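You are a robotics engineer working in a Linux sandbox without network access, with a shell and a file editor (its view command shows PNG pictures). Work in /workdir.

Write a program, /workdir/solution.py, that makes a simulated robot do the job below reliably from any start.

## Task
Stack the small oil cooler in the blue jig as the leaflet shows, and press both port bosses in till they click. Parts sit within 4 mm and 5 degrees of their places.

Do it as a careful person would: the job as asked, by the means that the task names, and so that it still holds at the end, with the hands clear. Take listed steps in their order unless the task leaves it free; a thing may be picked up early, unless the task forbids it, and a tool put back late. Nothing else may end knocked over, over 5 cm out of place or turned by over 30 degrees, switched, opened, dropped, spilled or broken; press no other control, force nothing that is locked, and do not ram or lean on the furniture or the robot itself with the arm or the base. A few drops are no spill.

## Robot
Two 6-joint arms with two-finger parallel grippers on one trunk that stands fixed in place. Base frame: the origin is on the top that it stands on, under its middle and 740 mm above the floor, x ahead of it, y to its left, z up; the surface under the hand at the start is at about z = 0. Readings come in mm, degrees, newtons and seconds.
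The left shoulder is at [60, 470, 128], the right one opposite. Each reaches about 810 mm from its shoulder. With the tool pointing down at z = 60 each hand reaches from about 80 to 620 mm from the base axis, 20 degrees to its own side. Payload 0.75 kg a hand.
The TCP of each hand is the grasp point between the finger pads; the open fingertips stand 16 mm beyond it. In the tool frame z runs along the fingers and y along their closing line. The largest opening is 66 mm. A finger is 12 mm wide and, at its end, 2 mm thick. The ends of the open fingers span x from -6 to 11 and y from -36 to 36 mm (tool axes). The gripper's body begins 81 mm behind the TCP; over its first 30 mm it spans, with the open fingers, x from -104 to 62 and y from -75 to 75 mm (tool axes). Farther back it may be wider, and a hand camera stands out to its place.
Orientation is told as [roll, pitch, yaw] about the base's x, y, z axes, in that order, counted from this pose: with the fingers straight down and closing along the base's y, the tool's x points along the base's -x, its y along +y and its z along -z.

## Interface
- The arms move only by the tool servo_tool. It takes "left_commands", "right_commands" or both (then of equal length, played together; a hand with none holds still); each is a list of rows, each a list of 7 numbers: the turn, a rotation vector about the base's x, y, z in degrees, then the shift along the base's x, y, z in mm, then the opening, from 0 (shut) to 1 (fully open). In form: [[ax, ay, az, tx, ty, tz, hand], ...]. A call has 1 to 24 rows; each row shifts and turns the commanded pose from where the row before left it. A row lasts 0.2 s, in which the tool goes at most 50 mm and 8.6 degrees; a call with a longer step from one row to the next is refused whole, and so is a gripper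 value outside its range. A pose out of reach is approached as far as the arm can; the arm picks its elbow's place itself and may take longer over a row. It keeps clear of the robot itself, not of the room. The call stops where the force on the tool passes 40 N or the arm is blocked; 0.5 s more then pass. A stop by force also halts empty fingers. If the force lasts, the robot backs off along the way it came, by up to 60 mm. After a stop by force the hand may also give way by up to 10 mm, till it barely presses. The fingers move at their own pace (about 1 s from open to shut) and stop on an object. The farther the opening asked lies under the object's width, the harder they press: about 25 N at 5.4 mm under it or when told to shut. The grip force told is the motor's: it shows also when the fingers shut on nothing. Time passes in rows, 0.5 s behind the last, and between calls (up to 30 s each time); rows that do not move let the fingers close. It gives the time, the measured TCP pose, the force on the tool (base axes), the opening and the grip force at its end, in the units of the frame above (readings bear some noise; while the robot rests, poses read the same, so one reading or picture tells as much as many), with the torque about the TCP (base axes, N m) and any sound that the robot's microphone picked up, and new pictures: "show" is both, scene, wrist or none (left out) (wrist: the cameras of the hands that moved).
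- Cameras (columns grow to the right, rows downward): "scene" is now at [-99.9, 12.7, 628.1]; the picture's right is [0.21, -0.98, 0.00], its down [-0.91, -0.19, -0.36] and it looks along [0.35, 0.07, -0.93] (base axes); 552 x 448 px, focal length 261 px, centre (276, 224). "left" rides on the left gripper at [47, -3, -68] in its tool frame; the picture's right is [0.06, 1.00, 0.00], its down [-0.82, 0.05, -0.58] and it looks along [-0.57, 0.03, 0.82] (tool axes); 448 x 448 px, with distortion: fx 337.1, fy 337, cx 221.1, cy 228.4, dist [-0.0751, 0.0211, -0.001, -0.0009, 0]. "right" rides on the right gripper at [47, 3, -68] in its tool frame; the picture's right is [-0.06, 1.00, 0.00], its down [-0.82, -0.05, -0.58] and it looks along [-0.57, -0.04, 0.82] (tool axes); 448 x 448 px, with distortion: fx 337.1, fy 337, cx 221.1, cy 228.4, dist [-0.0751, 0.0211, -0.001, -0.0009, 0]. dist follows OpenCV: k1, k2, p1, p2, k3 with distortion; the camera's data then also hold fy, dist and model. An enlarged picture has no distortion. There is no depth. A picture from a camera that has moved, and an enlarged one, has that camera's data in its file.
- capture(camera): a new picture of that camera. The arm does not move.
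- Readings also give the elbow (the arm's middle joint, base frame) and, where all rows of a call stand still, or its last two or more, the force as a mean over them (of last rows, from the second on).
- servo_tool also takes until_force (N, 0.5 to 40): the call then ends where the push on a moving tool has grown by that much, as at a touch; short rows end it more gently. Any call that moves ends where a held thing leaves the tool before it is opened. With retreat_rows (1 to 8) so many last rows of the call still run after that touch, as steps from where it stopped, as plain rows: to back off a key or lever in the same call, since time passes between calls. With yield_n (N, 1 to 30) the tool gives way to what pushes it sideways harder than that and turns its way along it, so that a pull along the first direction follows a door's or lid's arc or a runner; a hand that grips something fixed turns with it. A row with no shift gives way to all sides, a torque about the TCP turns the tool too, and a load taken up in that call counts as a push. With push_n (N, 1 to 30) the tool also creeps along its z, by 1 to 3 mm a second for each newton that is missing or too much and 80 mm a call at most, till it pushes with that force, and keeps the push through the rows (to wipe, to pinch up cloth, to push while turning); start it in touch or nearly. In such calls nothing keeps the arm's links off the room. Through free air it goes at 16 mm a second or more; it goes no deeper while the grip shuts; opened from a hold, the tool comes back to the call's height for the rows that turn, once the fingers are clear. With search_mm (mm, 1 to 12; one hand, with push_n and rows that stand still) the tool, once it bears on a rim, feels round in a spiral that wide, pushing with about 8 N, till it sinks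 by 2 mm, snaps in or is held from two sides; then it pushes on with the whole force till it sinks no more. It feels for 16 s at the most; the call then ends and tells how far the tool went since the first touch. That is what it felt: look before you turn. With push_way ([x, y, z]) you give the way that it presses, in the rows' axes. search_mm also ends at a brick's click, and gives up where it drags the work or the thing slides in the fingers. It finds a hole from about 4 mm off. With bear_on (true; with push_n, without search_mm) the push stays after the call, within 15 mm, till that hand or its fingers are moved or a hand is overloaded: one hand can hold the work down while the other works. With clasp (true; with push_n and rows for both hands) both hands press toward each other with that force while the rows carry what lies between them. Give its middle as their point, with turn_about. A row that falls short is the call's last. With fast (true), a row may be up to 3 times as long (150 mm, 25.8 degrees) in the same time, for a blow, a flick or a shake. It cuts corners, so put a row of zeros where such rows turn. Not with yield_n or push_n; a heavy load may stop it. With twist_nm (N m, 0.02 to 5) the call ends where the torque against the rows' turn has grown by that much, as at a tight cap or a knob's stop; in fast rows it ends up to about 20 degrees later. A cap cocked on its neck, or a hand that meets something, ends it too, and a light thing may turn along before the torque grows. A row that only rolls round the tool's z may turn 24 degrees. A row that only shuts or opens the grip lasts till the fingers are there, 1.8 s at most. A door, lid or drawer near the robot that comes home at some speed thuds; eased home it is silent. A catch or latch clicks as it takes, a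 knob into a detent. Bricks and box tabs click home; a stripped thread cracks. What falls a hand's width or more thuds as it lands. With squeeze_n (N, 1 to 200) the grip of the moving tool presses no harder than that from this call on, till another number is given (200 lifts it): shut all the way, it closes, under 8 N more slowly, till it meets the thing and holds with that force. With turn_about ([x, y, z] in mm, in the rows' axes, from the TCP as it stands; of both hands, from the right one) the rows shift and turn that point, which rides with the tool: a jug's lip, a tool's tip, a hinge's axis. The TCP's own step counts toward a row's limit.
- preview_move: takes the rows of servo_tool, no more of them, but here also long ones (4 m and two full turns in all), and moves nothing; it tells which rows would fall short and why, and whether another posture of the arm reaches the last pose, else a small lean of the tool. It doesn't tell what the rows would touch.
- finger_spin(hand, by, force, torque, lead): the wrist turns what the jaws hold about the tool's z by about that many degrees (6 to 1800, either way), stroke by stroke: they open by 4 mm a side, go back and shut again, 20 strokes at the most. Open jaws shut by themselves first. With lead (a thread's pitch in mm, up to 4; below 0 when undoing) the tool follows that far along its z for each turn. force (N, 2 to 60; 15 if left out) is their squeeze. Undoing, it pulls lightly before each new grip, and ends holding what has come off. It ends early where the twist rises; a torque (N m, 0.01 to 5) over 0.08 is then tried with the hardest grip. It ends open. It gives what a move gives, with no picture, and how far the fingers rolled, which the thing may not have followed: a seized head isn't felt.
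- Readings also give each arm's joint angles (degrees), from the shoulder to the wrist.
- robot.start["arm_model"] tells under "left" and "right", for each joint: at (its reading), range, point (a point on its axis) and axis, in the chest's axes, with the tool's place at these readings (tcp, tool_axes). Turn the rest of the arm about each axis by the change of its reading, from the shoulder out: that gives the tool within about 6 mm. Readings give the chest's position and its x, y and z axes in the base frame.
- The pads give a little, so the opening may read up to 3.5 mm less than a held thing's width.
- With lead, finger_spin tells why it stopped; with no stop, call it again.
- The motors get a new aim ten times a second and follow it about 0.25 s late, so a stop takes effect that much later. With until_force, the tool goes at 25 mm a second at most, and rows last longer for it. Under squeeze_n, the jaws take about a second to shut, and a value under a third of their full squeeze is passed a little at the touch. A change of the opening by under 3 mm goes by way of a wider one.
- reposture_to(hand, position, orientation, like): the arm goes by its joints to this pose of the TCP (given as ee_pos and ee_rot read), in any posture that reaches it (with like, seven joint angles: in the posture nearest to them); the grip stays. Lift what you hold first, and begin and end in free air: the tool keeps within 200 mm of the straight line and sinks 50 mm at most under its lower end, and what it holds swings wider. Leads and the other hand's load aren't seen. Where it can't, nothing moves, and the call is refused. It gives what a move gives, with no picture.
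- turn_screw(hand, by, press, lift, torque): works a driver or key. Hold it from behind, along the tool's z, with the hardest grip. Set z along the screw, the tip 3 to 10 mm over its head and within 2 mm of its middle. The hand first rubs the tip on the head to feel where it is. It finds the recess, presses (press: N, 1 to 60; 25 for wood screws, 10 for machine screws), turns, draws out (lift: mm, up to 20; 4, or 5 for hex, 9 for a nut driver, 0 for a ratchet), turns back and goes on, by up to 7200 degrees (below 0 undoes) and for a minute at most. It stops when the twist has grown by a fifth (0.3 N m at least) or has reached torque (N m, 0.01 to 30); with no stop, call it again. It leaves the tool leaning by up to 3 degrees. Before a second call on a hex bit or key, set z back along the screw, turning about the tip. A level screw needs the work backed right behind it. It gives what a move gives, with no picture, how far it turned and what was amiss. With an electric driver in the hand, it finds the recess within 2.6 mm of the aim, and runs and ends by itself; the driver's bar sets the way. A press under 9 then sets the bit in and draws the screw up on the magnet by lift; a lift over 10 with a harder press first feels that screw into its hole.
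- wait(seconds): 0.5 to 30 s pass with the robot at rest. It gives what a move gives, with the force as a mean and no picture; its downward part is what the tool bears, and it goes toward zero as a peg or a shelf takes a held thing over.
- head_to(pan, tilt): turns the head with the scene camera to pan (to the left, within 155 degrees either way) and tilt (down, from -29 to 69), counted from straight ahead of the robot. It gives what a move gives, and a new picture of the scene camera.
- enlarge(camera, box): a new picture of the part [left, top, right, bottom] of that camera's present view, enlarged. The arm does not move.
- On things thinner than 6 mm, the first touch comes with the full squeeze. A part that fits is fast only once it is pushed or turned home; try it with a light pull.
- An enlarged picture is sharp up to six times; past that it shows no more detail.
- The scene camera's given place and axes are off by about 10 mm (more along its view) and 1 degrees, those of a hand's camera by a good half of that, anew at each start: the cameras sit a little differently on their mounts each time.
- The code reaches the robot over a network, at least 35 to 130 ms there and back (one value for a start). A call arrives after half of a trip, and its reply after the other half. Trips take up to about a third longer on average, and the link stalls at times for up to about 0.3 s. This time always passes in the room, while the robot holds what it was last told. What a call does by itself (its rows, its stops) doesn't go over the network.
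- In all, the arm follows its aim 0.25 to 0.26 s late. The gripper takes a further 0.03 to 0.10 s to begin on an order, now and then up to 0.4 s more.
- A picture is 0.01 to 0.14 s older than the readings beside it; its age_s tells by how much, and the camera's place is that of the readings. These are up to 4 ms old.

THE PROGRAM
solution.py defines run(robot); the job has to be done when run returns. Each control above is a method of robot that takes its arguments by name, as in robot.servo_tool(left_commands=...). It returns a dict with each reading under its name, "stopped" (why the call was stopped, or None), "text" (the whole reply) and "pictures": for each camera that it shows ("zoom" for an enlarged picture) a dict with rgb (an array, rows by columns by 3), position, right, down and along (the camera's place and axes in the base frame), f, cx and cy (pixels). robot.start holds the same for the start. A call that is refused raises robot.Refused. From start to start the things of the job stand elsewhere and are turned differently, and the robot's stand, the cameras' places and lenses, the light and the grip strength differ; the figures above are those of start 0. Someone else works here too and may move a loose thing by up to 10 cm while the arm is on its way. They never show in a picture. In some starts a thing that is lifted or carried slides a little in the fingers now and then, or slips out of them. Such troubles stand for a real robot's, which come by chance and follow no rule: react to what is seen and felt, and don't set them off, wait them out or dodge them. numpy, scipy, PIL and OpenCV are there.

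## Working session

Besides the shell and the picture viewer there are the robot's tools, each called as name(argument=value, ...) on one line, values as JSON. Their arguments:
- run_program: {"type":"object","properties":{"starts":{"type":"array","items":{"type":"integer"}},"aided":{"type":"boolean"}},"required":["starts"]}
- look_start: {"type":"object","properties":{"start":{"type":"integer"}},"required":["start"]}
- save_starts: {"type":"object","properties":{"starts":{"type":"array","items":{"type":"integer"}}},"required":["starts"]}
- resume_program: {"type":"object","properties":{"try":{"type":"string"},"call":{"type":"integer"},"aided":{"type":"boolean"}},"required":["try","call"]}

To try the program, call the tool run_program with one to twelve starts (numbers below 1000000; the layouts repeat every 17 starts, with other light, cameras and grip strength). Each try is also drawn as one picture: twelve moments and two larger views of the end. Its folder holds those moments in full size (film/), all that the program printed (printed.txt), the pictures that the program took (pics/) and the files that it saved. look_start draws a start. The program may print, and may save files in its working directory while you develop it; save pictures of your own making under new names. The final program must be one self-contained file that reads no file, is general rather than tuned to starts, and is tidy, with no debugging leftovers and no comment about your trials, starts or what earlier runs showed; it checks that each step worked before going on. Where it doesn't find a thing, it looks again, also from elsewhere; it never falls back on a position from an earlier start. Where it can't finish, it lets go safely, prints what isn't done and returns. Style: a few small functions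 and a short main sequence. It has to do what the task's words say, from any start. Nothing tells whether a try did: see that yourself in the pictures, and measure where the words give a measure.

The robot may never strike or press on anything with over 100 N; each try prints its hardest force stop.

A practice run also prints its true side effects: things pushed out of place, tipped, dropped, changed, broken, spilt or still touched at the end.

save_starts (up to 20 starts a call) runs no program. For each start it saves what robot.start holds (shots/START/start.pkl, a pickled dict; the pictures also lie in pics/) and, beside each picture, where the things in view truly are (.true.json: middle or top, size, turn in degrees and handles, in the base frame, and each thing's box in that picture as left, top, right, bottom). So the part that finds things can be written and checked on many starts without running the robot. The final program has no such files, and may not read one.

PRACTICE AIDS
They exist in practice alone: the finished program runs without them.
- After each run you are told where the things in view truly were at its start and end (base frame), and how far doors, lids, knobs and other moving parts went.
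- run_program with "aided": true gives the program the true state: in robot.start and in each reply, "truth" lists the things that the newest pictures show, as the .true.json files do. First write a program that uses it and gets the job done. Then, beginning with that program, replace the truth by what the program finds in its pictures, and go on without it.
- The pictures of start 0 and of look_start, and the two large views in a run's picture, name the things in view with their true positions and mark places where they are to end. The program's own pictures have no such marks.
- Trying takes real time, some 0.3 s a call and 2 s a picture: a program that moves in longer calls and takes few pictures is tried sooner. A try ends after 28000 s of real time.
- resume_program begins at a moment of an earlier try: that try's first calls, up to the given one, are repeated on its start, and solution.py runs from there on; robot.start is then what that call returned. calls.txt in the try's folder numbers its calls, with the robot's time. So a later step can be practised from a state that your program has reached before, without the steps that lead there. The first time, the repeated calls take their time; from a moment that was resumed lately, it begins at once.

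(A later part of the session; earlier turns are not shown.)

```bash
cd /workdir; ls; wc -l src/*; cat build.py; cat dg.sh
```

```text
__pycache__
build.py
dev.py
dg.py
dg.sh
ed.py
explib.py
fits.py
kin.py
mont.py
pics
res.sh
runs
shots
solution.py
src
src_old1
src_old2
src_old3
start0
tmp
   58 src/a_geom.py
  256 src/b_vision.py
  155 src/c_parts.py
  178 src/d_arm.py
   45 src/e_find.py
   97 src/f_hand.py
  135 src/g_bench.py
  170 src/h_plan.py
  256 src/i_act.py
  193 src/j_main.py
   20 src/x_ctl.py
   50 src/x_dbg.py
   18 src/x_exp.py
   10 src/x_res.py
 1641 total
import sys,glob
parts=sorted(glob.glob('/workdir/src/[a-w]_*.py'))+[f'/workdir/src/{p}.py' for p in sys.argv[1:]]
open('/workdir/solution.py','w').write(''.join(open(p).read() for p in parts))
#!/bin/bash
# dg.sh run : one line per part
python3 /workdir/dg.py "$@"
```

```bash
cd /workdir; cat src/a_geom.py src/b_vision.py src/c_parts.py
```

```text
import itertools
from collections import namedtuple

import cv2
import numpy as np
from scipy.spatial.transform import Rotation

cv2.setNumThreads(1)
DEG = np.pi / 180


# ---------------------------------------------------------------- poses (4 x 4, mm)

def pose(x=0.0, y=0.0, z=0.0, rx=0.0, ry=0.0, rz=0.0):
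    """A shift and a rotation vector in degrees, as a matrix."""
    m = np.eye(4)
    m[:3, :3] = cv2.Rodrigues(np.array([rx, ry, rz], float) * DEG)[0]
    m[:3, 3] = x, y, z
    return m


def twist(m):
    """The six numbers that pose() takes."""
    return np.r_[m[:3, 3], Rotation.from_matrix(m[:3, :3]).as_rotvec(degrees=True)]


def inv(m):
    out = np.eye(4)
    out[:3, :3] = m[:3, :3].T
    out[:3, 3] = -m[:3, :3].T @ m[:3, 3]
    return out


def apply(m, points):
    return np.asarray(points, float) @ m[:3, :3].T + m[:3, 3]


def yaw_of(m):
    return np.arctan2(m[1, 0], m[0, 0]) / DEG


def frame(position, *axes):
    m = np.eye(4)
    m[:3, :3] = Rotation.from_matrix(np.column_stack(axes)).as_matrix()
    m[:3, 3] = position
    return m


def cloud(xs, ys, zs):
    return np.array(list(itertools.product(xs, ys, zs)), float)


def raised(m, height):
    return pose(z=height) @ m


def unit(v):
    return v / np.maximum(np.linalg.norm(v, axis=-1, keepdims=True), 1e-9)


# ---------------------------------------------------------------- outlines and their fit to pictures

# What a picture does on crossing an edge outward, as a direction in Lab colour; ANY takes every contrast.
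ANY, DARK, LIGHT = (0, 0, 0), (1, 0, 0), (-1, 0, 0)
GREY, YELLOW, BROWN = (0, 0.4, 1.6), (-0.4, 0, -0.9), (-0.4, -1, 0.3)
ALIKE = 12      # so many samples of an outline err alike


def line(a, b, out=(0, 0, 0), cue=ANY, step=3.0, trim=1.0):
    """Samples of an edge; each row holds a point, the tangent, the outward side and the colour cue."""
    a, b = np.array(a, float), np.array(b, float)
    length = np.linalg.norm(b - a)
    n = max(1, round((length - 2 * trim) / step))
    along = trim + (np.arange(n) + 0.5) / n * (length - 2 * trim)
    tangent = (b - a) / length
    return np.c_[a + along[:, None] * tangent, np.tile(np.r_[tangent, out, cue], (n, 1))]


def rectangle(x, y, z, length, width, cue=ANY, step=3.0, trim=1.0):
    a, b = length / 2, width / 2
    return np.vstack([line((x - a, y + s * b, z), (x + a, y + s * b, z), (0, s, 0), cue, step, trim) for s in (-1, 1)]
                     + [line((x + s * a, y - b, z), (x + s * a, y + b, z), (s, 0, 0), cue, step, trim) for s in (-1, 1)])


def uprights(length, width, z0, z1, cue=ANY, step=3.0):
    return np.vstack([line((s * length / 2, t * width / 2, z0), (s * length / 2, t * width / 2, z1), (s, t, 0), cue, step)
                      for s in (-1, 1) for t in (-1, 1)])


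def circle(x, y, z, radius, cue=ANY, n=24):
    a = np.arange(n) * 2 * np.pi / n
    out = np.c_[np.cos(a), np.sin(a), 0 * a]
    return np.c_[out * radius + (x, y, z), np.cross((0, 0, 1), out), out, np.tile(cue, (n, 1))]


def moved(m, edges):
    r = m[:3, :3].T
    return np.c_[apply(m, edges[:, :3]), edges[:, 3:6] @ r, edges[:, 6:9] @ r, edges[:, 9:]]


def block(m, length, width, z0, z1):
    """A box as six planes (n, d); inside, n.p + d is negative."""
    planes = np.array([[1, 0, 0, -length / 2], [-1, 0, 0, -length / 2], [0, 1, 0, -width / 2],
                       [0, -1, 0, -width / 2], [0, 0, 1, -z1], [0, 0, -1, z0]], float)
    return planes @ inv(m)


def hidden(points, eye, solids):
    """Which points lie behind one of the convex solids."""
    if not len(solids):
        return np.zeros(len(points), bool)
    planes = np.array(solids)
    start = planes[..., :3] @ points.T + planes[..., 3:]
    rate = (planes[..., :3] @ eye + planes[..., 3])[..., None] - start
    t = -start / np.where(abs(rate) < 1e-9, 1e-9, rate)
    enter = np.where(rate < 0, t, 0).max(1).clip(0)
    leave = np.where(rate >= 0, t, 1).min(1).clip(None, 1)
    return (enter < leave).any(0)


class View:
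    """A picture with its lens, its camera's pose and its colour gradients."""

    def __init__(self, picture, camera=None):
        self.rgb = picture["rgb"]
        self.camera = camera if camera is not None else frame(
            picture["position"], picture["right"], picture["down"], picture["along"])
        self.focal = np.array([picture["f"], picture.get("fy", picture["f"])])
        self.centre = np.array([picture["cx"], picture["cy"]]) - 0.5
        self.dist = np.array(picture.get("dist", np.zeros(5)), float)
        self.size = np.array(self.rgb.shape[1::-1])
        lab = cv2.cvtColor(self.rgb.astype("f4") / 255, cv2.COLOR_RGB2Lab)
        self.lab = lab * np.float32([2.0, 2.5, 2.5])
        smooth = cv2.GaussianBlur(self.lab, (0, 0), 0.8)
        self.slopes = [cv2.Scharr(smooth, cv2.CV_32F, *d, scale=1 / 32) for d in ((1, 0), (0, 1))]

    def project(self, points):
        local = (points - self.camera[:3, 3]) @ self.camera[:3, :3]
        xy = (local[..., :2] / np.maximum(local[..., 2:], 1.0)).clip(-3, 3)
        if self.dist.any():
            k1, k2, p1, p2, k3 = self.dist
            x, y, r2 = xy[..., :1], xy[..., 1:], (xy ** 2).sum(-1, keepdims=True).clip(None, 1.5)
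            xy = xy * (1 + r2 * (k1 + r2 * (k2 + r2 * k3))) + 2 * (p2 * x + p1 * y) * xy + r2 * (p2, p1)
        return xy * self.focal + self.centre

    def inside(self, pixels, margin=3):
        return ((pixels > margin) & (pixels < self.size - 1 - margin)).all(-1)

    def box(self, points):
        """The part of the picture, in its own proportions, that holds the points."""
        pixels = self.project(np.array(points, float))
        half = self.size / 2 * np.clip((np.ptp(pixels, axis=0) / self.size).max(), 1 / 6, 1)
        middle = np.clip((pixels.min(0) + pixels.max(0)) / 2, half, self.size - half)
        return [int(round(v)) for v in (*(middle - half), *(middle + half))]

    def scale(self, point):
        """Pixels per millimetre at a point."""
        return self.focal[0] / max((point - self.camera[:3, 3]) @ self.camera[:3, 2], 1.0)

    def sight(self, edges, solids, margin=3):
        """The visible samples of the edges, their pixels and their outward normals in the picture."""
        pixels = self.project(edges[:, :3])
        keep = self.inside(pixels, margin)
        keep[keep] = ~hidden(edges[keep, :3], self.camera[:3, 3], solids)
        edges, pixels = edges[keep], pixels[keep]
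        normal = unit(self.project(edges[:, :3] + 0.1 * edges[:, 3:6]) - pixels)[:, ::-1] * (1, -1)
        side = ((self.project(edges[:, :3] + 0.1 * edges[:, 6:9]) - pixels) * normal).sum(1)
        return edges, pixels, normal * np.where(side < 0, -1, 1)[:, None]

    def contrast(self, pixels, normal, cue):
        """How clearly (0 to 1) an edge of that direction and cue runs through each pixel; pixels is N x K x 2."""
        gx, gy = (cv2.remap(g, pixels.astype("f4"), None, cv2.INTER_LINEAR) for g in self.slopes)
        nx, ny = (normal[:, i, None, None].astype("f4") for i in (0, 1))
        across, along = gx * nx + gy * ny, gy * nx - gx * ny
        size = np.sqrt(np.einsum("nkc,nkc->nk", across, across))
        cued = np.einsum("nkc,nc->nk", across, cue.astype("f4"))
        strength = np.where(cue.any(1)[:, None], cued, size) - 0.7 * np.sqrt(np.einsum("nkc,nkc->nk", along, along))
        strength = (strength - 0.7).clip(0)
        return strength / (strength + 6)

    def peaks(self, pixels, normal, cue, reach):
        """Offsets and clarities of the five clearest edges across each sample."""
        steps = np.arange(-int(reach) - 4, int(reach) + 5)
        c = self.contrast(pixels[:, None] + steps[:, None] * normal[:, None], normal, cue)
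        left, mid, right = c[:, :-2], c[:, 1:-1], c[:, 2:]
        clarity = mid * ((mid > left) & (mid >= right))
        offset = steps[1:-1] + 0.5 * (right - left) / np.maximum(2 * mid - left - right, 1e-6)
        best = np.argsort(-clarity, 1)[:, :5]
        return np.take_along_axis(offset, best, 1).clip(-999, 999), np.take_along_axis(clarity, best, 1)


def matches(view, edges, solids, blur):
    """For the visible samples: their points, normals, offsets to the picture's edges, and weights."""
    edges, pixels, normal = view.sight(edges, solids)
    if not len(edges):
        return None
    offset, clarity = view.peaks(pixels, normal, edges[:, 9:], 2.5 * blur)
    odds = clarity ** 2 * np.exp(-0.5 * (offset / blur) ** 2)
    total = odds.sum(1)
    return edges[:, :3], normal, (odds * offset).sum(1) / (total + 1e-9), total / (total + 0.04)


def refine(edges, guess, views, solids=(), own=(), spread=(5, 5, 5, 2, 2, 2), prior=None, blur=2.0):
    """Fits the pose of a model to the pictures' edges, first loosely (blur, mm), then tightly.

    spread is how far the pose may be from the prior, in the model's axes; own are the model's solids, which move
    with it. Gives the pose, the share of the visible outline that was found, and the pose's covariance.
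    """
    prior = guess if prior is None else prior
    stiffness = np.linalg.inv(covariance(spread))
    for width in np.r_[np.geomspace(blur, 0.25, 7), 0.25, 0.25]:
        hessian, gradient, weights = stiffness.copy(), stiffness @ twist(inv(guess) @ prior), []
        placed, blocking = moved(guess, edges), list(solids) + [s @ inv(guess) for s in own]
        for view in views:
            sigma = max(0.9, width * view.scale(placed[:, :3].mean(0)))
            found = matches(view, placed, blocking, sigma)
            if found is None:
                continue
            points, normal, offset, weight = found
            pixels = view.project(points)
            pull = np.stack([((view.project(points + 0.01 * axis) - pixels) * normal).sum(1) * 100
                             for axis in guess[:3, :3].T], 1)
            jacobian = np.c_[pull, np.cross(apply(inv(guess), points), pull) * DEG]
            weighted = jacobian.T * weight / (1.5 * sigma) ** 2
            hessian += weighted @ jacobian
            gradient += weighted @ offset
            weights.extend(weight)
        guess = guess @ pose(*np.linalg.solve(hessian, gradient))
    share = np.mean(weights) if len(weights) >= 8 else 0.0
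    return guess, share, np.linalg.inv(stiffness + (hessian - stiffness) / ALIKE)


def covariance(spread):
    return spread if np.ndim(spread) == 2 else np.diag(np.square(np.array(spread, float)))


def fit(edges, guess, view, solids, own, spread):
    """Like refine, from as many starts as the spread calls for."""
    spread = covariance(spread)
    sizes, ways = np.linalg.eigh(spread[:3, :3])
    shifts = cloud(*[(0, -1.4 * s, 1.4 * s) if s > 2.4 else [0] for s in np.sqrt(sizes)]) @ ways.T
    shifts = shifts[abs(shifts @ unit((guess[:3, 3] - view.camera[:3, 3]) @ guess[:3, :3])).argsort()][:13]
    turns = cloud(*[s * np.arange(-2, 3) if s > 4 else [0] for s in np.sqrt(np.diag(spread)[3:])])

    def worth(found):
        change = twist(inv(guess) @ found[0])
        return found[1] - 0.01 * change @ np.linalg.solve(spread, change)

    blur = np.sqrt(sizes[-1]).clip(1.2, 2.5)
    m, share, doubt = max((refine(edges, guess @ pose(*shift, *turn), [view], solids, own, spread, guess, blur)
                           for shift in shifts for turn in turns), key=worth)
    change = twist(inv(guess) @ m)
    return guess @ pose(*(change - (1 - 1 / ALIKE) * doubt @ np.linalg.solve(spread, change))), share, doubt


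class Plan:
    """A level patch at height z as the views show it from above, for trying a model at every place in it."""

    def __init__(self, views, middle, half, z, cell, solids=()):
        self.z, self.cell, self.eye, self.maps, self.layers = z, cell, views[0].camera[:3, 3], {}, []
        self.half = np.int32(np.ceil(np.ones(2) * half / cell))
        self.middle = np.array(middle[:2], float)
        x, y = np.meshgrid(*(m + cell * np.arange(-h, h + 1) for m, h in zip(self.middle, self.half)), indexing="ij")
        points = np.dstack([x, y, np.full_like(x, z)])
        free = ~hidden(points[::4, ::4].reshape(-1, 3), self.eye, solids).reshape(x[::4, ::4].shape)
        free = cv2.resize(cv2.erode(np.uint8(free), None), x.shape[::-1]) > 0
        for view in views:
            pixels = view.project(points).astype("f4")
            source = cv2.GaussianBlur(view.lab, (0, 0), max(0.4, 0.4 * cell * view.scale(np.r_[self.middle, z])))
            lab = cv2.remap(source, pixels, None, cv2.INTER_LINEAR, borderMode=cv2.BORDER_REPLICATE)
            slopes = [cv2.Scharr(lab, cv2.CV_32F, *d, scale=1 / 32) for d in ((0, 1), (1, 0))]
            self.layers.append((*slopes, view.inside(pixels) & free))

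    def contrast(self, cue, sector):
        sector %= 16 if any(cue) else 8
        if (cue, sector) not in self.maps:
            c, s = np.float32(np.cos(sector * np.pi / 8)), np.float32(np.sin(sector * np.pi / 8))
            best = 0
            for gx, gy, seen in self.layers:
                across, along = gx * c + gy * s, gy * c - gx * s
                size = across @ np.float32(cue) if any(cue) else np.sqrt(np.einsum("ijc,ijc->ij", across, across))
                size = (size - 0.7 * np.sqrt(np.einsum("ijc,ijc->ij", along, along)) - 1).clip(0) * seen
                best = np.maximum(best, size / (size + 6))
            self.maps[cue, sector] = cv2.GaussianBlur(cv2.dilate(best, None), (0, 0), 0.7)
        return self.maps[cue, sector]

    def search(self, edges, guess, span, turns, own=(), count=4, apart=8.0):
        """The best few (score, pose) within span of the guess, which stands at the patch's middle."""
        span = np.int32(np.ones(2) * span / self.cell)
        scores = np.zeros((len(turns), *(2 * span + 1)), "f4")
        for score, turn in zip(scores, turns):
            m = guess @ pose(rz=turn)
            placed = moved(m, edges)
            placed = placed[~hidden(placed[:, :3], self.eye, [s @ inv(m) for s in own])]
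            flat, ahead, aside = (self.onto(placed[:, :3] + 0.1 * d) for d in (0, placed[:, 3:6], placed[:, 6:9]))
            normal = unit(ahead - flat)[:, ::-1] * (1, -1)
            normal *= np.where(((aside - flat) * normal).sum(1) < 0, -1, 1)[:, None]
            sectors = np.int32(np.round(np.arctan2(normal[:, 1], normal[:, 0]) * 8 / np.pi))
            corners = np.int32(np.round((flat - self.middle) / self.cell)) + self.half - span
            for (i, j), sector, cue in zip(corners, sectors, placed[:, 9:]):
                if min(i, j) >= 0 and i <= 2 * (self.half - span)[0] and j <= 2 * (self.half - span)[1]:
                    score += self.contrast(tuple(cue), sector)[i:i + score.shape[0], j:j + score.shape[1]]
            score /= max(len(placed), 1)
        top, found, r = scores.max(0), [], int(apart / self.cell)
        for _ in range(count):
            i, j = np.unravel_index(top.argmax(), top.shape)
            shift = (np.array([i, j]) - span) * self.cell
            found.append((top[i, j], pose(*shift) @ guess @ pose(rz=turns[scores[:, i, j].argmax()])))
            top[max(0, i - r):i + r + 1, max(0, j - r):j + r + 1] = 0
        return found

    def onto(self, points):
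        ray = points - self.eye
        return self.eye[:2] + ray[:, :2] * ((self.z - self.eye[2]) / np.minimum(ray[:, 2:], -1))


# ---------------------------------------------------------------- the parts (origin: middle of the underside, x along the row)

class Shape:
    """A part's length, width and height, its outline, the solids that hide things, and the turns to look for."""

    def __init__(self, size, edges, solids=None, turns=range(0, 180, 3)):
        self.size, self.edges, self.turns = np.array(size, float), np.vstack(edges), turns
        self.solids = solids or [block(HERE, size[0] - 0.4, size[1] - 0.4, 0.2, size[2] - 0.2)]
        self.twins = [self]
        self.corners = cloud((-0.5, -0.25, 0, 0.25, 0.5), (-0.5, 0, 0.5), (0, 0.5, 1)) * size

    def outline(self, eye):
        """The edges to look for from a point nearby, in the part's own axes."""
        return self.edges

    def sharpen(self, m, view):
        """Betters a fitted pose by what the outline does not tell."""
        return m

    def shows(self, m, view, share):
        """Whether the part is there, given the share of its outline that was found."""
        return share > 0.38


class Fin(Shape):
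    """A sheet in sixteen folds; it begins and ends on the side of x that sense names."""

    def __init__(self, sense):
        high, low = np.array([(5 * sense, 18, 80), (-5 * sense, 18, 78.1)])
        cap = [line(a, a * (1, -1, 1), step=2) for a in (high, low)] + [
            line(high * (1, s, 1), low * (1, s, 1), step=1) for s in (-1, 1)]
        super().__init__((10, 36, 80), cap, [block(HERE, 9.6, 35.4, 0.1, 77.9)])
        self.sense = sense

    def outline(self, eye):
        x = 5 * np.sign(eye[0])
        return np.vstack([self.edges] + [line((x, y, 3), (x, y, 77)) for y in (-17.85, 17.85)])

    def sharpen(self, m, view):
        """Swings the strip about its top till its crests lie on the light lines in the picture."""
        side = np.sign(apply(inv(m), view.camera[:3, 3])[0])
        crests = np.arange(5, 71, 5) + 2.5 * (side != self.sense)
        points = cloud([5 * side], range(-12, 13, 4), (crests + [[0], [-2.5], [2.5]]).ravel())
        angles = np.arange(-4, 4, 0.05)
        swung = [m @ pose(5 * side, 0, 78, ry=angle) @ pose(-5 * side, 0, -78) for angle in angles]
        pixels = view.project(np.array([apply(n, points) for n in swung])).astype("f4")
        light = cv2.remap(view.lab[..., 0] + view.lab[..., 2], pixels, None, cv2.INTER_LINEAR)
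        crest, below, above = light.reshape(len(angles), 7, 3, -1).mean(1).transpose(1, 0, 2)
        score = np.tanh((crest - (below + above) / 2) / 20).mean(1)
        return swung[score.argmax()] if score.max() > 0.4 else m

    def shows(self, m, view, share):
        """The folds look mottled from the side, where an empty gap is smooth."""
        side = np.sign(apply(inv(m), view.camera[:3, 3])[1])
        pixels = view.project(apply(m, cloud((-2, 0, 2), [18 * side], np.arange(25, 72, 1.25)))).astype("f4")
        light = cv2.remap(view.lab[..., 0], pixels.reshape(3, -1, 2), None, cv2.INTER_LINEAR)
        return share > 0.82 or np.median(abs(light[:, 2:] - light[:, :-2])) > 5


class Strip(Shape):
    """A tall, thin part with rounded long edges and bevelled ends."""

    def __init__(self, size, edges, radius, bevel):
        length, width, height = size
        super().__init__(size, edges, [block(HERE, length - 0.5, width - 2 * radius - 0.5, 2.5, height - 2.5),
                                       block(HERE, length - 2 * radius - 0.5, width - 0.5, 2.5, height - 2.5)])
        self.radius, self.bevel = radius, bevel

    def outline(self, eye):
        height, middles = self.size[2], np.r_[self.size[:2] / 2 - self.radius, 0]
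        rim = np.vstack([rectangle(0, 0, 0, *self.size[:2], ANY, 2, self.radius), circle(0, 0, 0, self.radius, ANY, 16)[1::2]])
        rim[-8:, :3] += np.sign(rim[-8:, 6:9]) * middles
        facing = np.sum(rim[:, 6:9] * (eye - rim[:, :3]), 1)
        bottom, top, shoulder = rim.copy(), rim.copy(), np.array([0, 0, 2.3 * self.bevel])
        bottom[:, :3] += np.where(facing[:, None] < 0.43 * eye[2], shoulder, -self.bevel * rim[:, 6:9])
        top[:, :3] += (0, 0, height) - np.where(facing[:, None] > 0.43 * (height - eye[2]), shoulder, self.bevel * rim[:, 6:9])
        sides = [line(middle + self.radius * out + (0, 0, 3), middle + self.radius * out + (0, 0, height - 3), out)
                 for middle in cloud((-1, 1), (-1, 1), [0]) * middles
                 for out in unit(np.cross(eye - middle, [(0, 0, 1), (0, 0, -1)])) if (out * middle >= 0).all()]
        return np.vstack([self.edges, bottom[facing > 0], top, *sides])


class Boss(Shape):
    """A thick ring on a short spigot."""

    def __init__(self):
        super().__init__((26.4, 26.4, 24), [circle(0, 0, 24, 12.8, GREY), circle(0, 0, 24, 6.2, DARK, 16)],
                         [block(pose(rz=turn), 23.5, 9.7, SPIGOT + 0.5, 23.4) for turn in range(0, 180, 45)], [0])

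    def outline(self, eye):
        shoulder = circle(0, 0, SPIGOT + 0.4, 13.2)
        sides = [line(13.2 * out + (0, 0, SPIGOT), 13.2 * out + (0, 0, 24), out, step=3)
                 for out in unit(np.cross(eye, [(0, 0, 1), (0, 0, -1)]))]
        return np.vstack([circle(0, 0, 24, 12.8, n=32), circle(0, 0, 24, 6.2), shoulder[shoulder[:, 6:9] @ eye > 13], *sides])


HERE = np.eye(4)
TUBE_SLOTS, PLATE_SLOTS = (-47.5, -28.5, -9.5, 9.5, 28.5, 47.5), (-64.5, 64.5)
FIN_GAPS, PORTS = (-57, -38, -19, 0, 19, 38, 57), (-48, 48)
RACK_TUBES, RACK_PLATES, RACK_FINS = (-75, -45, -15, 15, 45, 75), (-105, 105), (-90, -60, -30, 0, 30, 60, 90)
JIG_FLOOR, RACK_FLOOR, SLOT_DEPTH, HEADER_FLOOR, SPIGOT = 10.0, 6.0, 22.0, 8.0, 6.0
STOPS = [(s * 86.8, 0, 12.5, 40) for s in (-1, 1)] + [(s * 62.5, t * 33.6, 25, 12.5) for s in (-1, 1) for t in (-1, 1)]


def slots(z, tube, width):
    return ([rectangle(x, 0, z, tube, width, DARK, 4) for x in TUBE_SLOTS]
            + [rectangle(x, 0, z, tube - 4, width, DARK, 4) for x in PLATE_SLOTS])


def crate(length, width, height, cue=ANY):
    return [rectangle(0, 0, height, length, width, cue, 4), rectangle(0, 0, 0, length, width, cue, 6),
            uprights(length, width, 0, height, cue, 6)]


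JIG = Shape((240, 120, 24),
            [rectangle(0, 0, 9.5, 239.3, 119.3, GREY, 6), rectangle(0, 0, 1, 239.3, 119.3, DARK, 8),
             rectangle(0, -49, 10.1, 70.5, 12.3, YELLOW)]
            + [rectangle(x, y, z, a, b, DARK, 6) for x, y, a, b in STOPS for z in (10.1, 22.6)],
            [block(HERE, 238.6, 118.6, 1.3, 9)] + [block(pose(x, y), a - 0.3, b - 0.3, 10.2, 22.5) for x, y, a, b in STOPS],
            range(0, 360, 3))
TANK = Shape((160, 54, 30), [rectangle(0, 0, 30, 160, 54, GREY, 4), rectangle(0, 0, 0, 160, 54, ANY, 6),
                             *slots(30, 11.7, 39.5)])
HEADER = Shape((160, 54, 14), [rectangle(0, 0, 14, 160, 54, GREY, 4), rectangle(0, 0, 0, 160, 54, ANY, 6),
                               rectangle(0, 0, 8, 154, 48, LIGHT, 6), *slots(8, 9.4, 37.4)],
               [block(HERE, 159.6, 53.6, 0.2, 7.8)] + [block(pose(0, s * 25.7), 159, 2, 0, 13.7) for s in (-1, 1)]
               + [block(pose(s * 78.7), 2, 53, 0, 13.7) for s in (-1, 1)])
COVER = Shape((153, 47, 32), [rectangle(0, 0, 31.7, 153, 47, GREY, 4), *crate(153, 47, 31.7)[1:],
                              *[circle(x, 0, 32, 9.6, ANY) for x in PORTS]])
SEATED_COVER = Shape(COVER.size, [line((-74, s * 23.5, 31.7), (74, s * 23.5, 31.7), step=4) for s in (-1, 1)]
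                     + [circle(x, 0, 32, 9.6, DARK, 48) for x in PORTS])
BOSS = Boss()
TUBE = Strip((8, 36, 116), [rectangle(0, y, 116, 4, 6, DARK, 2.5, 0.8) for y in (-11, -3.65, 3.65, 11)], 3, 1)
PLATE = Strip((4, 36, 116), [rectangle(0, 0, 115.3, 4, 36, ANY, 3, 1)], 0.5, 1)
FIN, TURNED_FIN = Fin(1), Fin(-1)
FIN.twins = TURNED_FIN.twins = [FIN, TURNED_FIN]
TUBE_RACK = Shape((250, 70, 26.5), crate(250, 70, 26.5, DARK))
FIN_RACK = Shape((219.5, 69.5, 27), crate(219.5, 69.5, 27, DARK))
STACK = Shape((160, 54, 160), crate(160, 54, 160))
WALL = Shape((2000, 100, 900), [line((-130, 50, 0), (230, 50, 0), (0, -1, 0), BROWN, 6)])      # its foot on the table
LEAN = pose(rx=-30)
LEAFLET = Shape((426, 160, 261), [moved(pose(y=-80) @ LEAN @ pose(z=151, rx=90), rectangle(0, 0, 0, 426, 302, LIGHT, 6))],
                [block(pose(y=-80) @ LEAN @ pose(y=20.5), 425, 40, 1, 301)], range(-130, -50, 2))


def joined(base, items):
    """A shape with further (shape, pose) standing in it."""
    size = np.r_[base.size[:2], max([base.size[2]] + [m[2, 3] + shape.size[2] for shape, m in items])]
    return Shape(size, [base.edges] + [moved(m, shape.edges) for shape, m in items],
                 base.solids + [s @ inv(m) for shape, m in items for s in shape.solids], base.turns)


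def stock(shape, places, z=RACK_FLOOR):
    return [(shape, pose(x, 0, z)) for x in places]
```

```bash
cd /workdir; cat src/d_arm.py src/e_find.py src/f_hand.py
```

```text
# ---------------------------------------------------------------- an arm with soft, sticky joints

JOINTS = [0, 1, 3, 4, 5, 6]
FULL_GAP = 66.0
DOWN = np.diag([-1.0, 1, -1, 1])
BAND = np.array([0.13, 1.05, 0.35, 0.14, 0.22, 0.17])       # degrees that friction holds each joint back
SCATTER = np.array([0.04, 0.1, 0.1, 0.07, 0.1, 0.1])        # degrees by which a small step of each joint may miss


class Trouble(Exception):
    """A step that did not work out."""


def between(a, b, share):
    """The pose part of the way from a to b, on a straight line."""
    step = share * offset(a, b)
    m = pose(0, 0, 0, *step[3:]) @ a
    m[:3, 3] = a[:3, 3] + step[:3]
    return m


def offset(a, b):
    """The shift and the turn, in the base's axes, that take pose a to pose b."""
    return np.r_[b[:3, 3] - a[:3, 3], twist(b @ inv(a))[3:]]


class Arm:
    """Moves the true tool, which lies off the read one by a shift and by a bias of the wrist's joints."""

    def __init__(self, robot, side):
        self.robot, self.side = robot, side
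        model = robot.start["arm_model"][side]
        chest = frame(robot.start["chest position"], *robot.start["chest axes"])
        self.zero, self.limits = np.array(model["at"])[JOINTS], np.array(model["range"])[JOINTS].T
        self.points = apply(chest, model["point"])[JOINTS]
        self.axes = unit(np.array(model["axis"])[JOINTS] @ chest[:3, :3].T)
        self.home = chest @ frame(model["tcp"], *model["tool_axes"])
        self.shift, self.bias, self.opening, self.sounds = np.zeros(3), np.zeros(6), FULL_GAP, ""
        self.friction = np.c_[np.zeros(6), BAND]
        self.doubt = np.array([np.diag([0.3, 0.12 * band]) ** 2 for band in BAND])
        self.note(robot.start)
        self.aim = self.forward(self.joints)[0]

    def forward(self, joints):
        """The read pose of the tool, and its shift and turn per degree of each joint."""
        m, axes, points = np.eye(4), [], []
        for axis, point, angle in zip(self.axes, self.points, joints - self.zero):
            axes.append(m[:3, :3] @ axis)
            points.append(apply(m, point))
            turn = pose(0, 0, 0, *(angle * axis))
            turn[:3, 3] = point - turn[:3, :3] @ point
            m = m @ turn
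        m = m @ self.home
        return m, np.vstack([np.cross(axes, m[:3, 3] - points).T * DEG, np.transpose(axes)])

    def inverse(self, target, joints):
        for _ in range(20):
            m, jacobian = self.forward(joints)
            step = np.linalg.solve(jacobian, offset(m, target))
            joints = joints + step * min(1, 25 / max(abs(step).max(), 1e-9))
            if abs(step).max() < 0.02:
                return joints
        raise Trouble(f"the {self.side} arm does not reach")

    def tool_at(self, joints):
        return pose(*self.shift) @ self.forward(joints + self.bias)[0]

    def joints_for(self, target, near=None):
        """The read joint angles that put the true tool at a pose, with the elbow up."""
        if near is None:
            wrist = apply(target, (0, 0, -200)) - self.points[0]
            heading, sense = np.arctan2(wrist[1], wrist[0]) / DEG, np.sign(self.axes[0, 2])
            near = np.array([sense * heading, 0, 80, 0, 90, sense * (heading - yaw_of(target @ DOWN))])
            return (self.joints_for(target, near) + 180) % 360 - 180
        return self.inverse(pose(*-self.shift) @ target, near + self.bias) - self.bias

    @property
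    def tool(self):
        return self.tool_at(self.joints)

    def correct(self, seen, truth):
        """Learns that something fixed to the hand, or seen by it, is at truth and not at seen."""
        wanted = truth @ inv(seen) @ self.tool
        for _ in range(3):
            m, jacobian = self.forward(self.joints + self.bias)
            self.bias = self.bias + np.r_[0, 0, 0, np.linalg.solve(jacobian[3:, 3:], offset(m, wanted)[3:])]
        self.shift = self.shift + offset(self.tool, wanted)[:3]

    def note(self, reply):
        read = pose(*reply[self.side + "_ee_pos"])
        read[:3, :3] = Rotation.from_euler("xyz", reply[self.side + "_ee_rot"], degrees=True).as_matrix()
        self.reply, self.gap = reply, reply[self.side + "_finger_gap"]
        self.joints = self.inverse(read @ DOWN, np.array(reply[self.side + "_joint angles"])[JOINTS])

    def row(self, step):
        return [*map(float, np.roll(step, 3)), float(self.opening / FULL_GAP)]

    def play(self, aims, **options):
        """Sends the motors through these aims; tells whether they ran to the end."""
        rows = []
        for aim in aims:
            step = offset(self.aim, aim)
            parts = int(max(np.linalg.norm(step[:3]) / 49, np.linalg.norm(step[3:]) / 8.5)) + 1
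            rows += [self.row(step / parts)] * parts
            self.aim = aim
        for i in range(0, len(rows), 24):
            self.note(self.robot.servo_tool(**{self.side + "_commands": rows[i:i + 24]}, **options))
            self.sounds += str(self.reply.get("heard", ""))
            if self.reply["stopped"] or "out of reach" in self.reply["text"]:
                self.aim = self.forward(self.joints)[0]
                self.doubt[:, 0, 0] += 0.5
                return False
        return True

    def drive(self, track, free=True):
        """Runs through joint angles, each joint led by its friction, and takes most of the lead off at the end."""
        sag, band = self.friction.T
        before, aims, way, travel = self.joints, [], np.zeros(6), 0
        for joints in track:
            step = joints - before
            turned = np.where(abs(step) > 0.004, np.sign(step), way)
            if not aims and turned[:3].any():
                aims.append(before + sag + band * turned)
            way, before, travel = turned, joints, travel + abs(step).max()
            aims.append(joints + sag + band * way)
        aims += [aims[-1], before + sag + 0.4 * band * way]
        if not self.play([self.forward(aim)[0] for aim in aims]):
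            raise Trouble(f"the {self.side} arm did not get there: {self.reply['stopped'] or 'out of reach'}")
        if free:
            self.learn(before - self.joints, way, travel)

    def learn(self, lag, way, travel):
        """Updates each moved joint's sag and friction from how far it fell short."""
        self.doubt[:, 0, 0] += (SCATTER * min(0.8 + 0.1 * travel, 4)) ** 2
        for j in np.flatnonzero(way):
            row = np.array([1, way[j]])
            gain = self.doubt[j] @ row / (row @ self.doubt[j] @ row + SCATTER[j] ** 2)
            self.friction[j] += gain * np.clip(lag[j], -1, 1)
            self.doubt[j] += np.diag([0, (0.01 * BAND[j]) ** 2]) - np.outer(gain, row @ self.doubt[j])

    def straight(self, target, speed, joints=None):
        """The joint angles, a row apart, along a straight line to a true pose; speed is in mm/s."""
        track = [self.joints if joints is None else joints]
        start = self.tool_at(track[0])
        step = offset(start, target)
        rows = int(5 * max(np.linalg.norm(step[:3]), 5 * np.linalg.norm(step[3:])) / speed) + 1
        for share in np.linspace(0, 1, rows + 1)[1:]:
            track.append(self.joints_for(between(start, target, share), track[-1]))
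        return track[1:]

    def follow(self, track, free=True):
        """Drives along a track, easing into its end."""
        last = track[-1] - (track[-2] if len(track) > 1 else self.joints)
        if abs(last).max() > 0.7:
            track = track[:-1] + [track[-1] - share * last for share in (0.35, 0.1, 0)]
        self.drive(track, free)

    def move(self, target, speed=120, free=True):
        self.follow(self.straight(target, speed), free)

    def settle(self, target, point=(0, 0, 0), allowed=(0.6, 0.6, 1.5, 0.7, 0.7, 0.7), tries=6):
        """Nudges the fewest joints till a point of the tool is within the allowed shift and turn of its place."""
        for _ in range(tries):
            tool, jacobian = self.tool, self.forward(self.joints + self.bias)[1]
            error = offset(tool @ pose(*point), target @ pose(*point)) / allowed
            if abs(error).max() < 1:
                break
            jacobian[:3] += np.cross(jacobian[3:].T * DEG, tool[:3, :3] @ point).T
            jacobian /= np.array(allowed)[:, None]
            steps = [used * (np.linalg.pinv(jacobian * used) @ error) for used in itertools.product((0, 1), repeat=6)]
            self.drive([self.joints + min(steps, key=lambda step: np.sum((error - jacobian @ step) ** 2)
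                                          + np.sum((jacobian * SCATTER * (step != 0)) ** 2))])

    def grip(self, opening):
        self.opening = opening
        self.play([self.aim])


# ---------------------------------------------------------------- finding things

def level(m, z=0.0):
    return pose(m[0, 3], m[1, 3], z, rz=yaw_of(m))


def locate(shape, guess, views, span, turn, solids=(), spread=(3, 1, 1), cell=1.5, count=2, lifts=(0,)):
    """The best fit (share, pose) of a shape within span (mm) and turn (degrees) of a guess."""
    z = shape.edges[:, 2].mean()
    reach = np.hypot(*abs(shape.edges[:, :2]).max(0))
    step = min(8, 1.5 * cell / reach / DEG)
    turns = step * np.arange(-round(turn / step), round(turn / step) + 1) if len(shape.turns) > 1 else [0]
    fits = []
    for lift in lifts:
        start = pose(z=lift) @ guess
        plan = Plan(views, start[:2, 3], span + reach + np.ptp(shape.edges[:, 2]) + 5, start[2, 3] + z, cell, solids)
        fits += plan.search(shape.edges, start, span, turns, shape.solids, count, 6)
    best = 0.0, guess
    for _, start in sorted(fits, key=lambda fit: -fit[0])[:count + 1]:
        m, share, _ = refine(shape.edges, start, views, solids, shape.solids, (9, 9, *spread, 4), blur=1.6 * cell)
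        best = max(best, (share, m), key=lambda fit: fit[0])
    return best


def scan(shape, views, solids):
    """The likeliest places (share, pose) of a shape anywhere on the table."""
    low = shape.edges[shape.edges[:, 2] < 40]
    reach, found, starts = np.hypot(*shape.size[:2]) / 2, [], []
    for middle in itertools.product((300, 560) if shape is LEAFLET else (40, 300), (-390, -130, 130, 390)):
        plan = Plan(views, middle, 160 + reach, low[:, 2].mean(), 3 if reach > 50 else 1.5, solids)
        found += plan.search(low, pose(*middle), 135, shape.turns, shape.solids, 3, 25)
    for _, m in sorted(found, key=lambda fit: -fit[0]):
        if all(np.linalg.norm(m[:3, 3] - other[:3, 3]) > 22 for other in starts):
            starts.append(m)
    fits = [locate(shape, m, views, 22, 4, solids, (8, 1.5, 1.5), count=1) for m in starts[:7]]
    seen = [len(views[-1].sight(moved(m, shape.edges), solids)[0]) / len(shape.edges) for _, m in fits]
    return [(share * min(1, part / 0.4), m) for (share, m), part in zip(fits, seen)]


def overlap(shape, m, other, n):
    """Whether the middle strip of one footprint runs into another footprint."""
    strip = np.outer(np.linspace(-0.4, 0.4, 9), (shape.size[0], 0, 0))
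    return (abs(apply(inv(level(n)) @ level(m), strip)[:, :2]) < other.size[:2] / 2).all(1).any()


# ---------------------------------------------------------------- a hand with its camera

TIP, PAD = np.array([3.0, 0, 16]), np.array([3.0, 0, 11])
BODY = np.vstack([cloud((-20, -7, 7, 20), np.linspace(-76, 76, 9), (-68, -100)),                # rail
                  cloud((30, 40, 51, 62), (-9, 9), (-72, -84, -95)),                            # camera
                  cloud(np.linspace(-108, -50, 6), (-23, 23), (-85, -110, -135)),               # housing opposite it
                  cloud((-35, 35), (-35, 35), (-120, -145, -170, -200, -230))])                 # wrist


def finger_edges(gap):
    """The fingers' outline as their camera sees it, in the tool's axes."""
    edges = []
    for s in (-1, 1):
        near, outer, far = np.array([(8, s * gap / 2, 16), (8, s * (gap / 2 + 1.5), 16), (-1.9, s * gap / 2, 16)])
        edges += [line(outer, outer + (5.15, s * 11.7, -26), (0, s, 1), DARK, 1.5),
                  line(far, far + (-9.45, s * 2.65, -26), (-1, 0, 0), DARK, 1.5), line(near, far, (0, 0, 1), DARK, 1)]
    return np.vstack(edges)


def finger_solids(gap):
    return [np.array([[0, 0, 1, -16.5], [0, 0, -1, -70], [1, 0, 0.3, -13.3], [-1, 0, 0.4, -8.9],
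                      [0, -s, 0, gap / 2 - 0.3], [0, s, 0.5, -gap / 2 - 10]]) for s in (-1, 1)]


def body_solids(gap):
    return ([block(HERE, 46, 156, -102, -66), block(pose(50), 26, 22, -97, -70), block(pose(-64), 92, 50, -137, -83),
             block(HERE, 72, 72, -260, -100)] + [block(pose(y=s * (gap / 2 + 13)), 62, 24, -66, -33) for s in (-1, 1)])


def finger_points(gap):
    g = gap / 2
    return np.vstack([cloud((-2, 8), (-g - 2, g + 2), [16]), cloud((-12, 0, 14), (-g - 14, -g - 2, g + 2, g + 14), [-10]),
                      cloud((-30, -15, 0, 15, 30), (-g - 23, -g - 3, g + 3, g + 23), (-35, -55))])


class Hand(Arm):
    """An arm with its camera's pose in the tool (eye) and the thing that it holds, at the pose hold in the tool."""

    def __init__(self, robot, side, wall):
        super().__init__(robot, side)
        self.lens, self.wall = View(robot.start["pictures"][side]), wall
        self.eye = inv(self.tool) @ self.lens.camera
        self.thing, self.hold, self.place, self.fixes, self.parked = None, None, None, {}, False

    @property
    def load(self):
        """The pose of the held thing."""
        return self.tool @ self.hold

    def grips(self, thing):
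        return abs(self.gap - thing.shape.size[1] + 1) < 4

    def lens_at(self, tool):
        """The camera as it would be aimed from a pose of the tool."""
        self.lens.camera = tool @ self.eye
        return self.lens

    def view(self, points=None):
        """A picture of the hand's camera, enlarged to some points if these are given."""
        lens = self.lens_at(self.tool)
        if points is None:
            return View(self.robot.capture(camera=self.side)["pictures"][self.side], lens.camera)
        return View(self.robot.enlarge(camera=self.side, box=lens.box(points))["pictures"]["zoom"], lens.camera)

    def solids(self, whole=False):
        """The fingers, or the whole gripper, as things that hide others."""
        gap, back = self.gap + (2 if self.thing else 0), inv(self.tool)
        return [s @ back for s in finger_solids(gap) + (body_solids(gap) if whole else [])]

    def find_fingers(self):
        """Measures where the camera sits on the gripper, from the open fingers in its picture."""
        view, edges = self.view(), finger_edges(self.gap)
        view.camera = self.eye
        fits = [refine(edges, pose(*start), [view], spread=(8, 8, 8, 0.3, 0.3, 0.3), prior=HERE, blur=3)
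                for start in cloud((-6, 0, 6), (-6, 0, 6), (-6, 6))]
        m, share, _ = max(fits, key=lambda found: found[1])
        if share > 0.75:
            self.eye = inv(m) @ self.eye
        return share > 0.75

    def work_at(self, place):
        """Takes up the corrections that were last found at this place; tells whether there are any."""
        self.place = place
        self.shift, self.bias = self.fixes.get(place, (self.shift, self.bias))
        return place in self.fixes

    def correct(self, seen, truth):
        super().correct(seen, truth)
        self.fixes[self.place] = self.shift, self.bias

    def outside(self):
        """Points on the gripper and on what it holds, in the tool's axes."""
        if not self.thing:
            return np.vstack([BODY, finger_points(self.opening)])
        return np.vstack([BODY, finger_points(self.gap), apply(self.hold, self.thing.shape.corners)])
```

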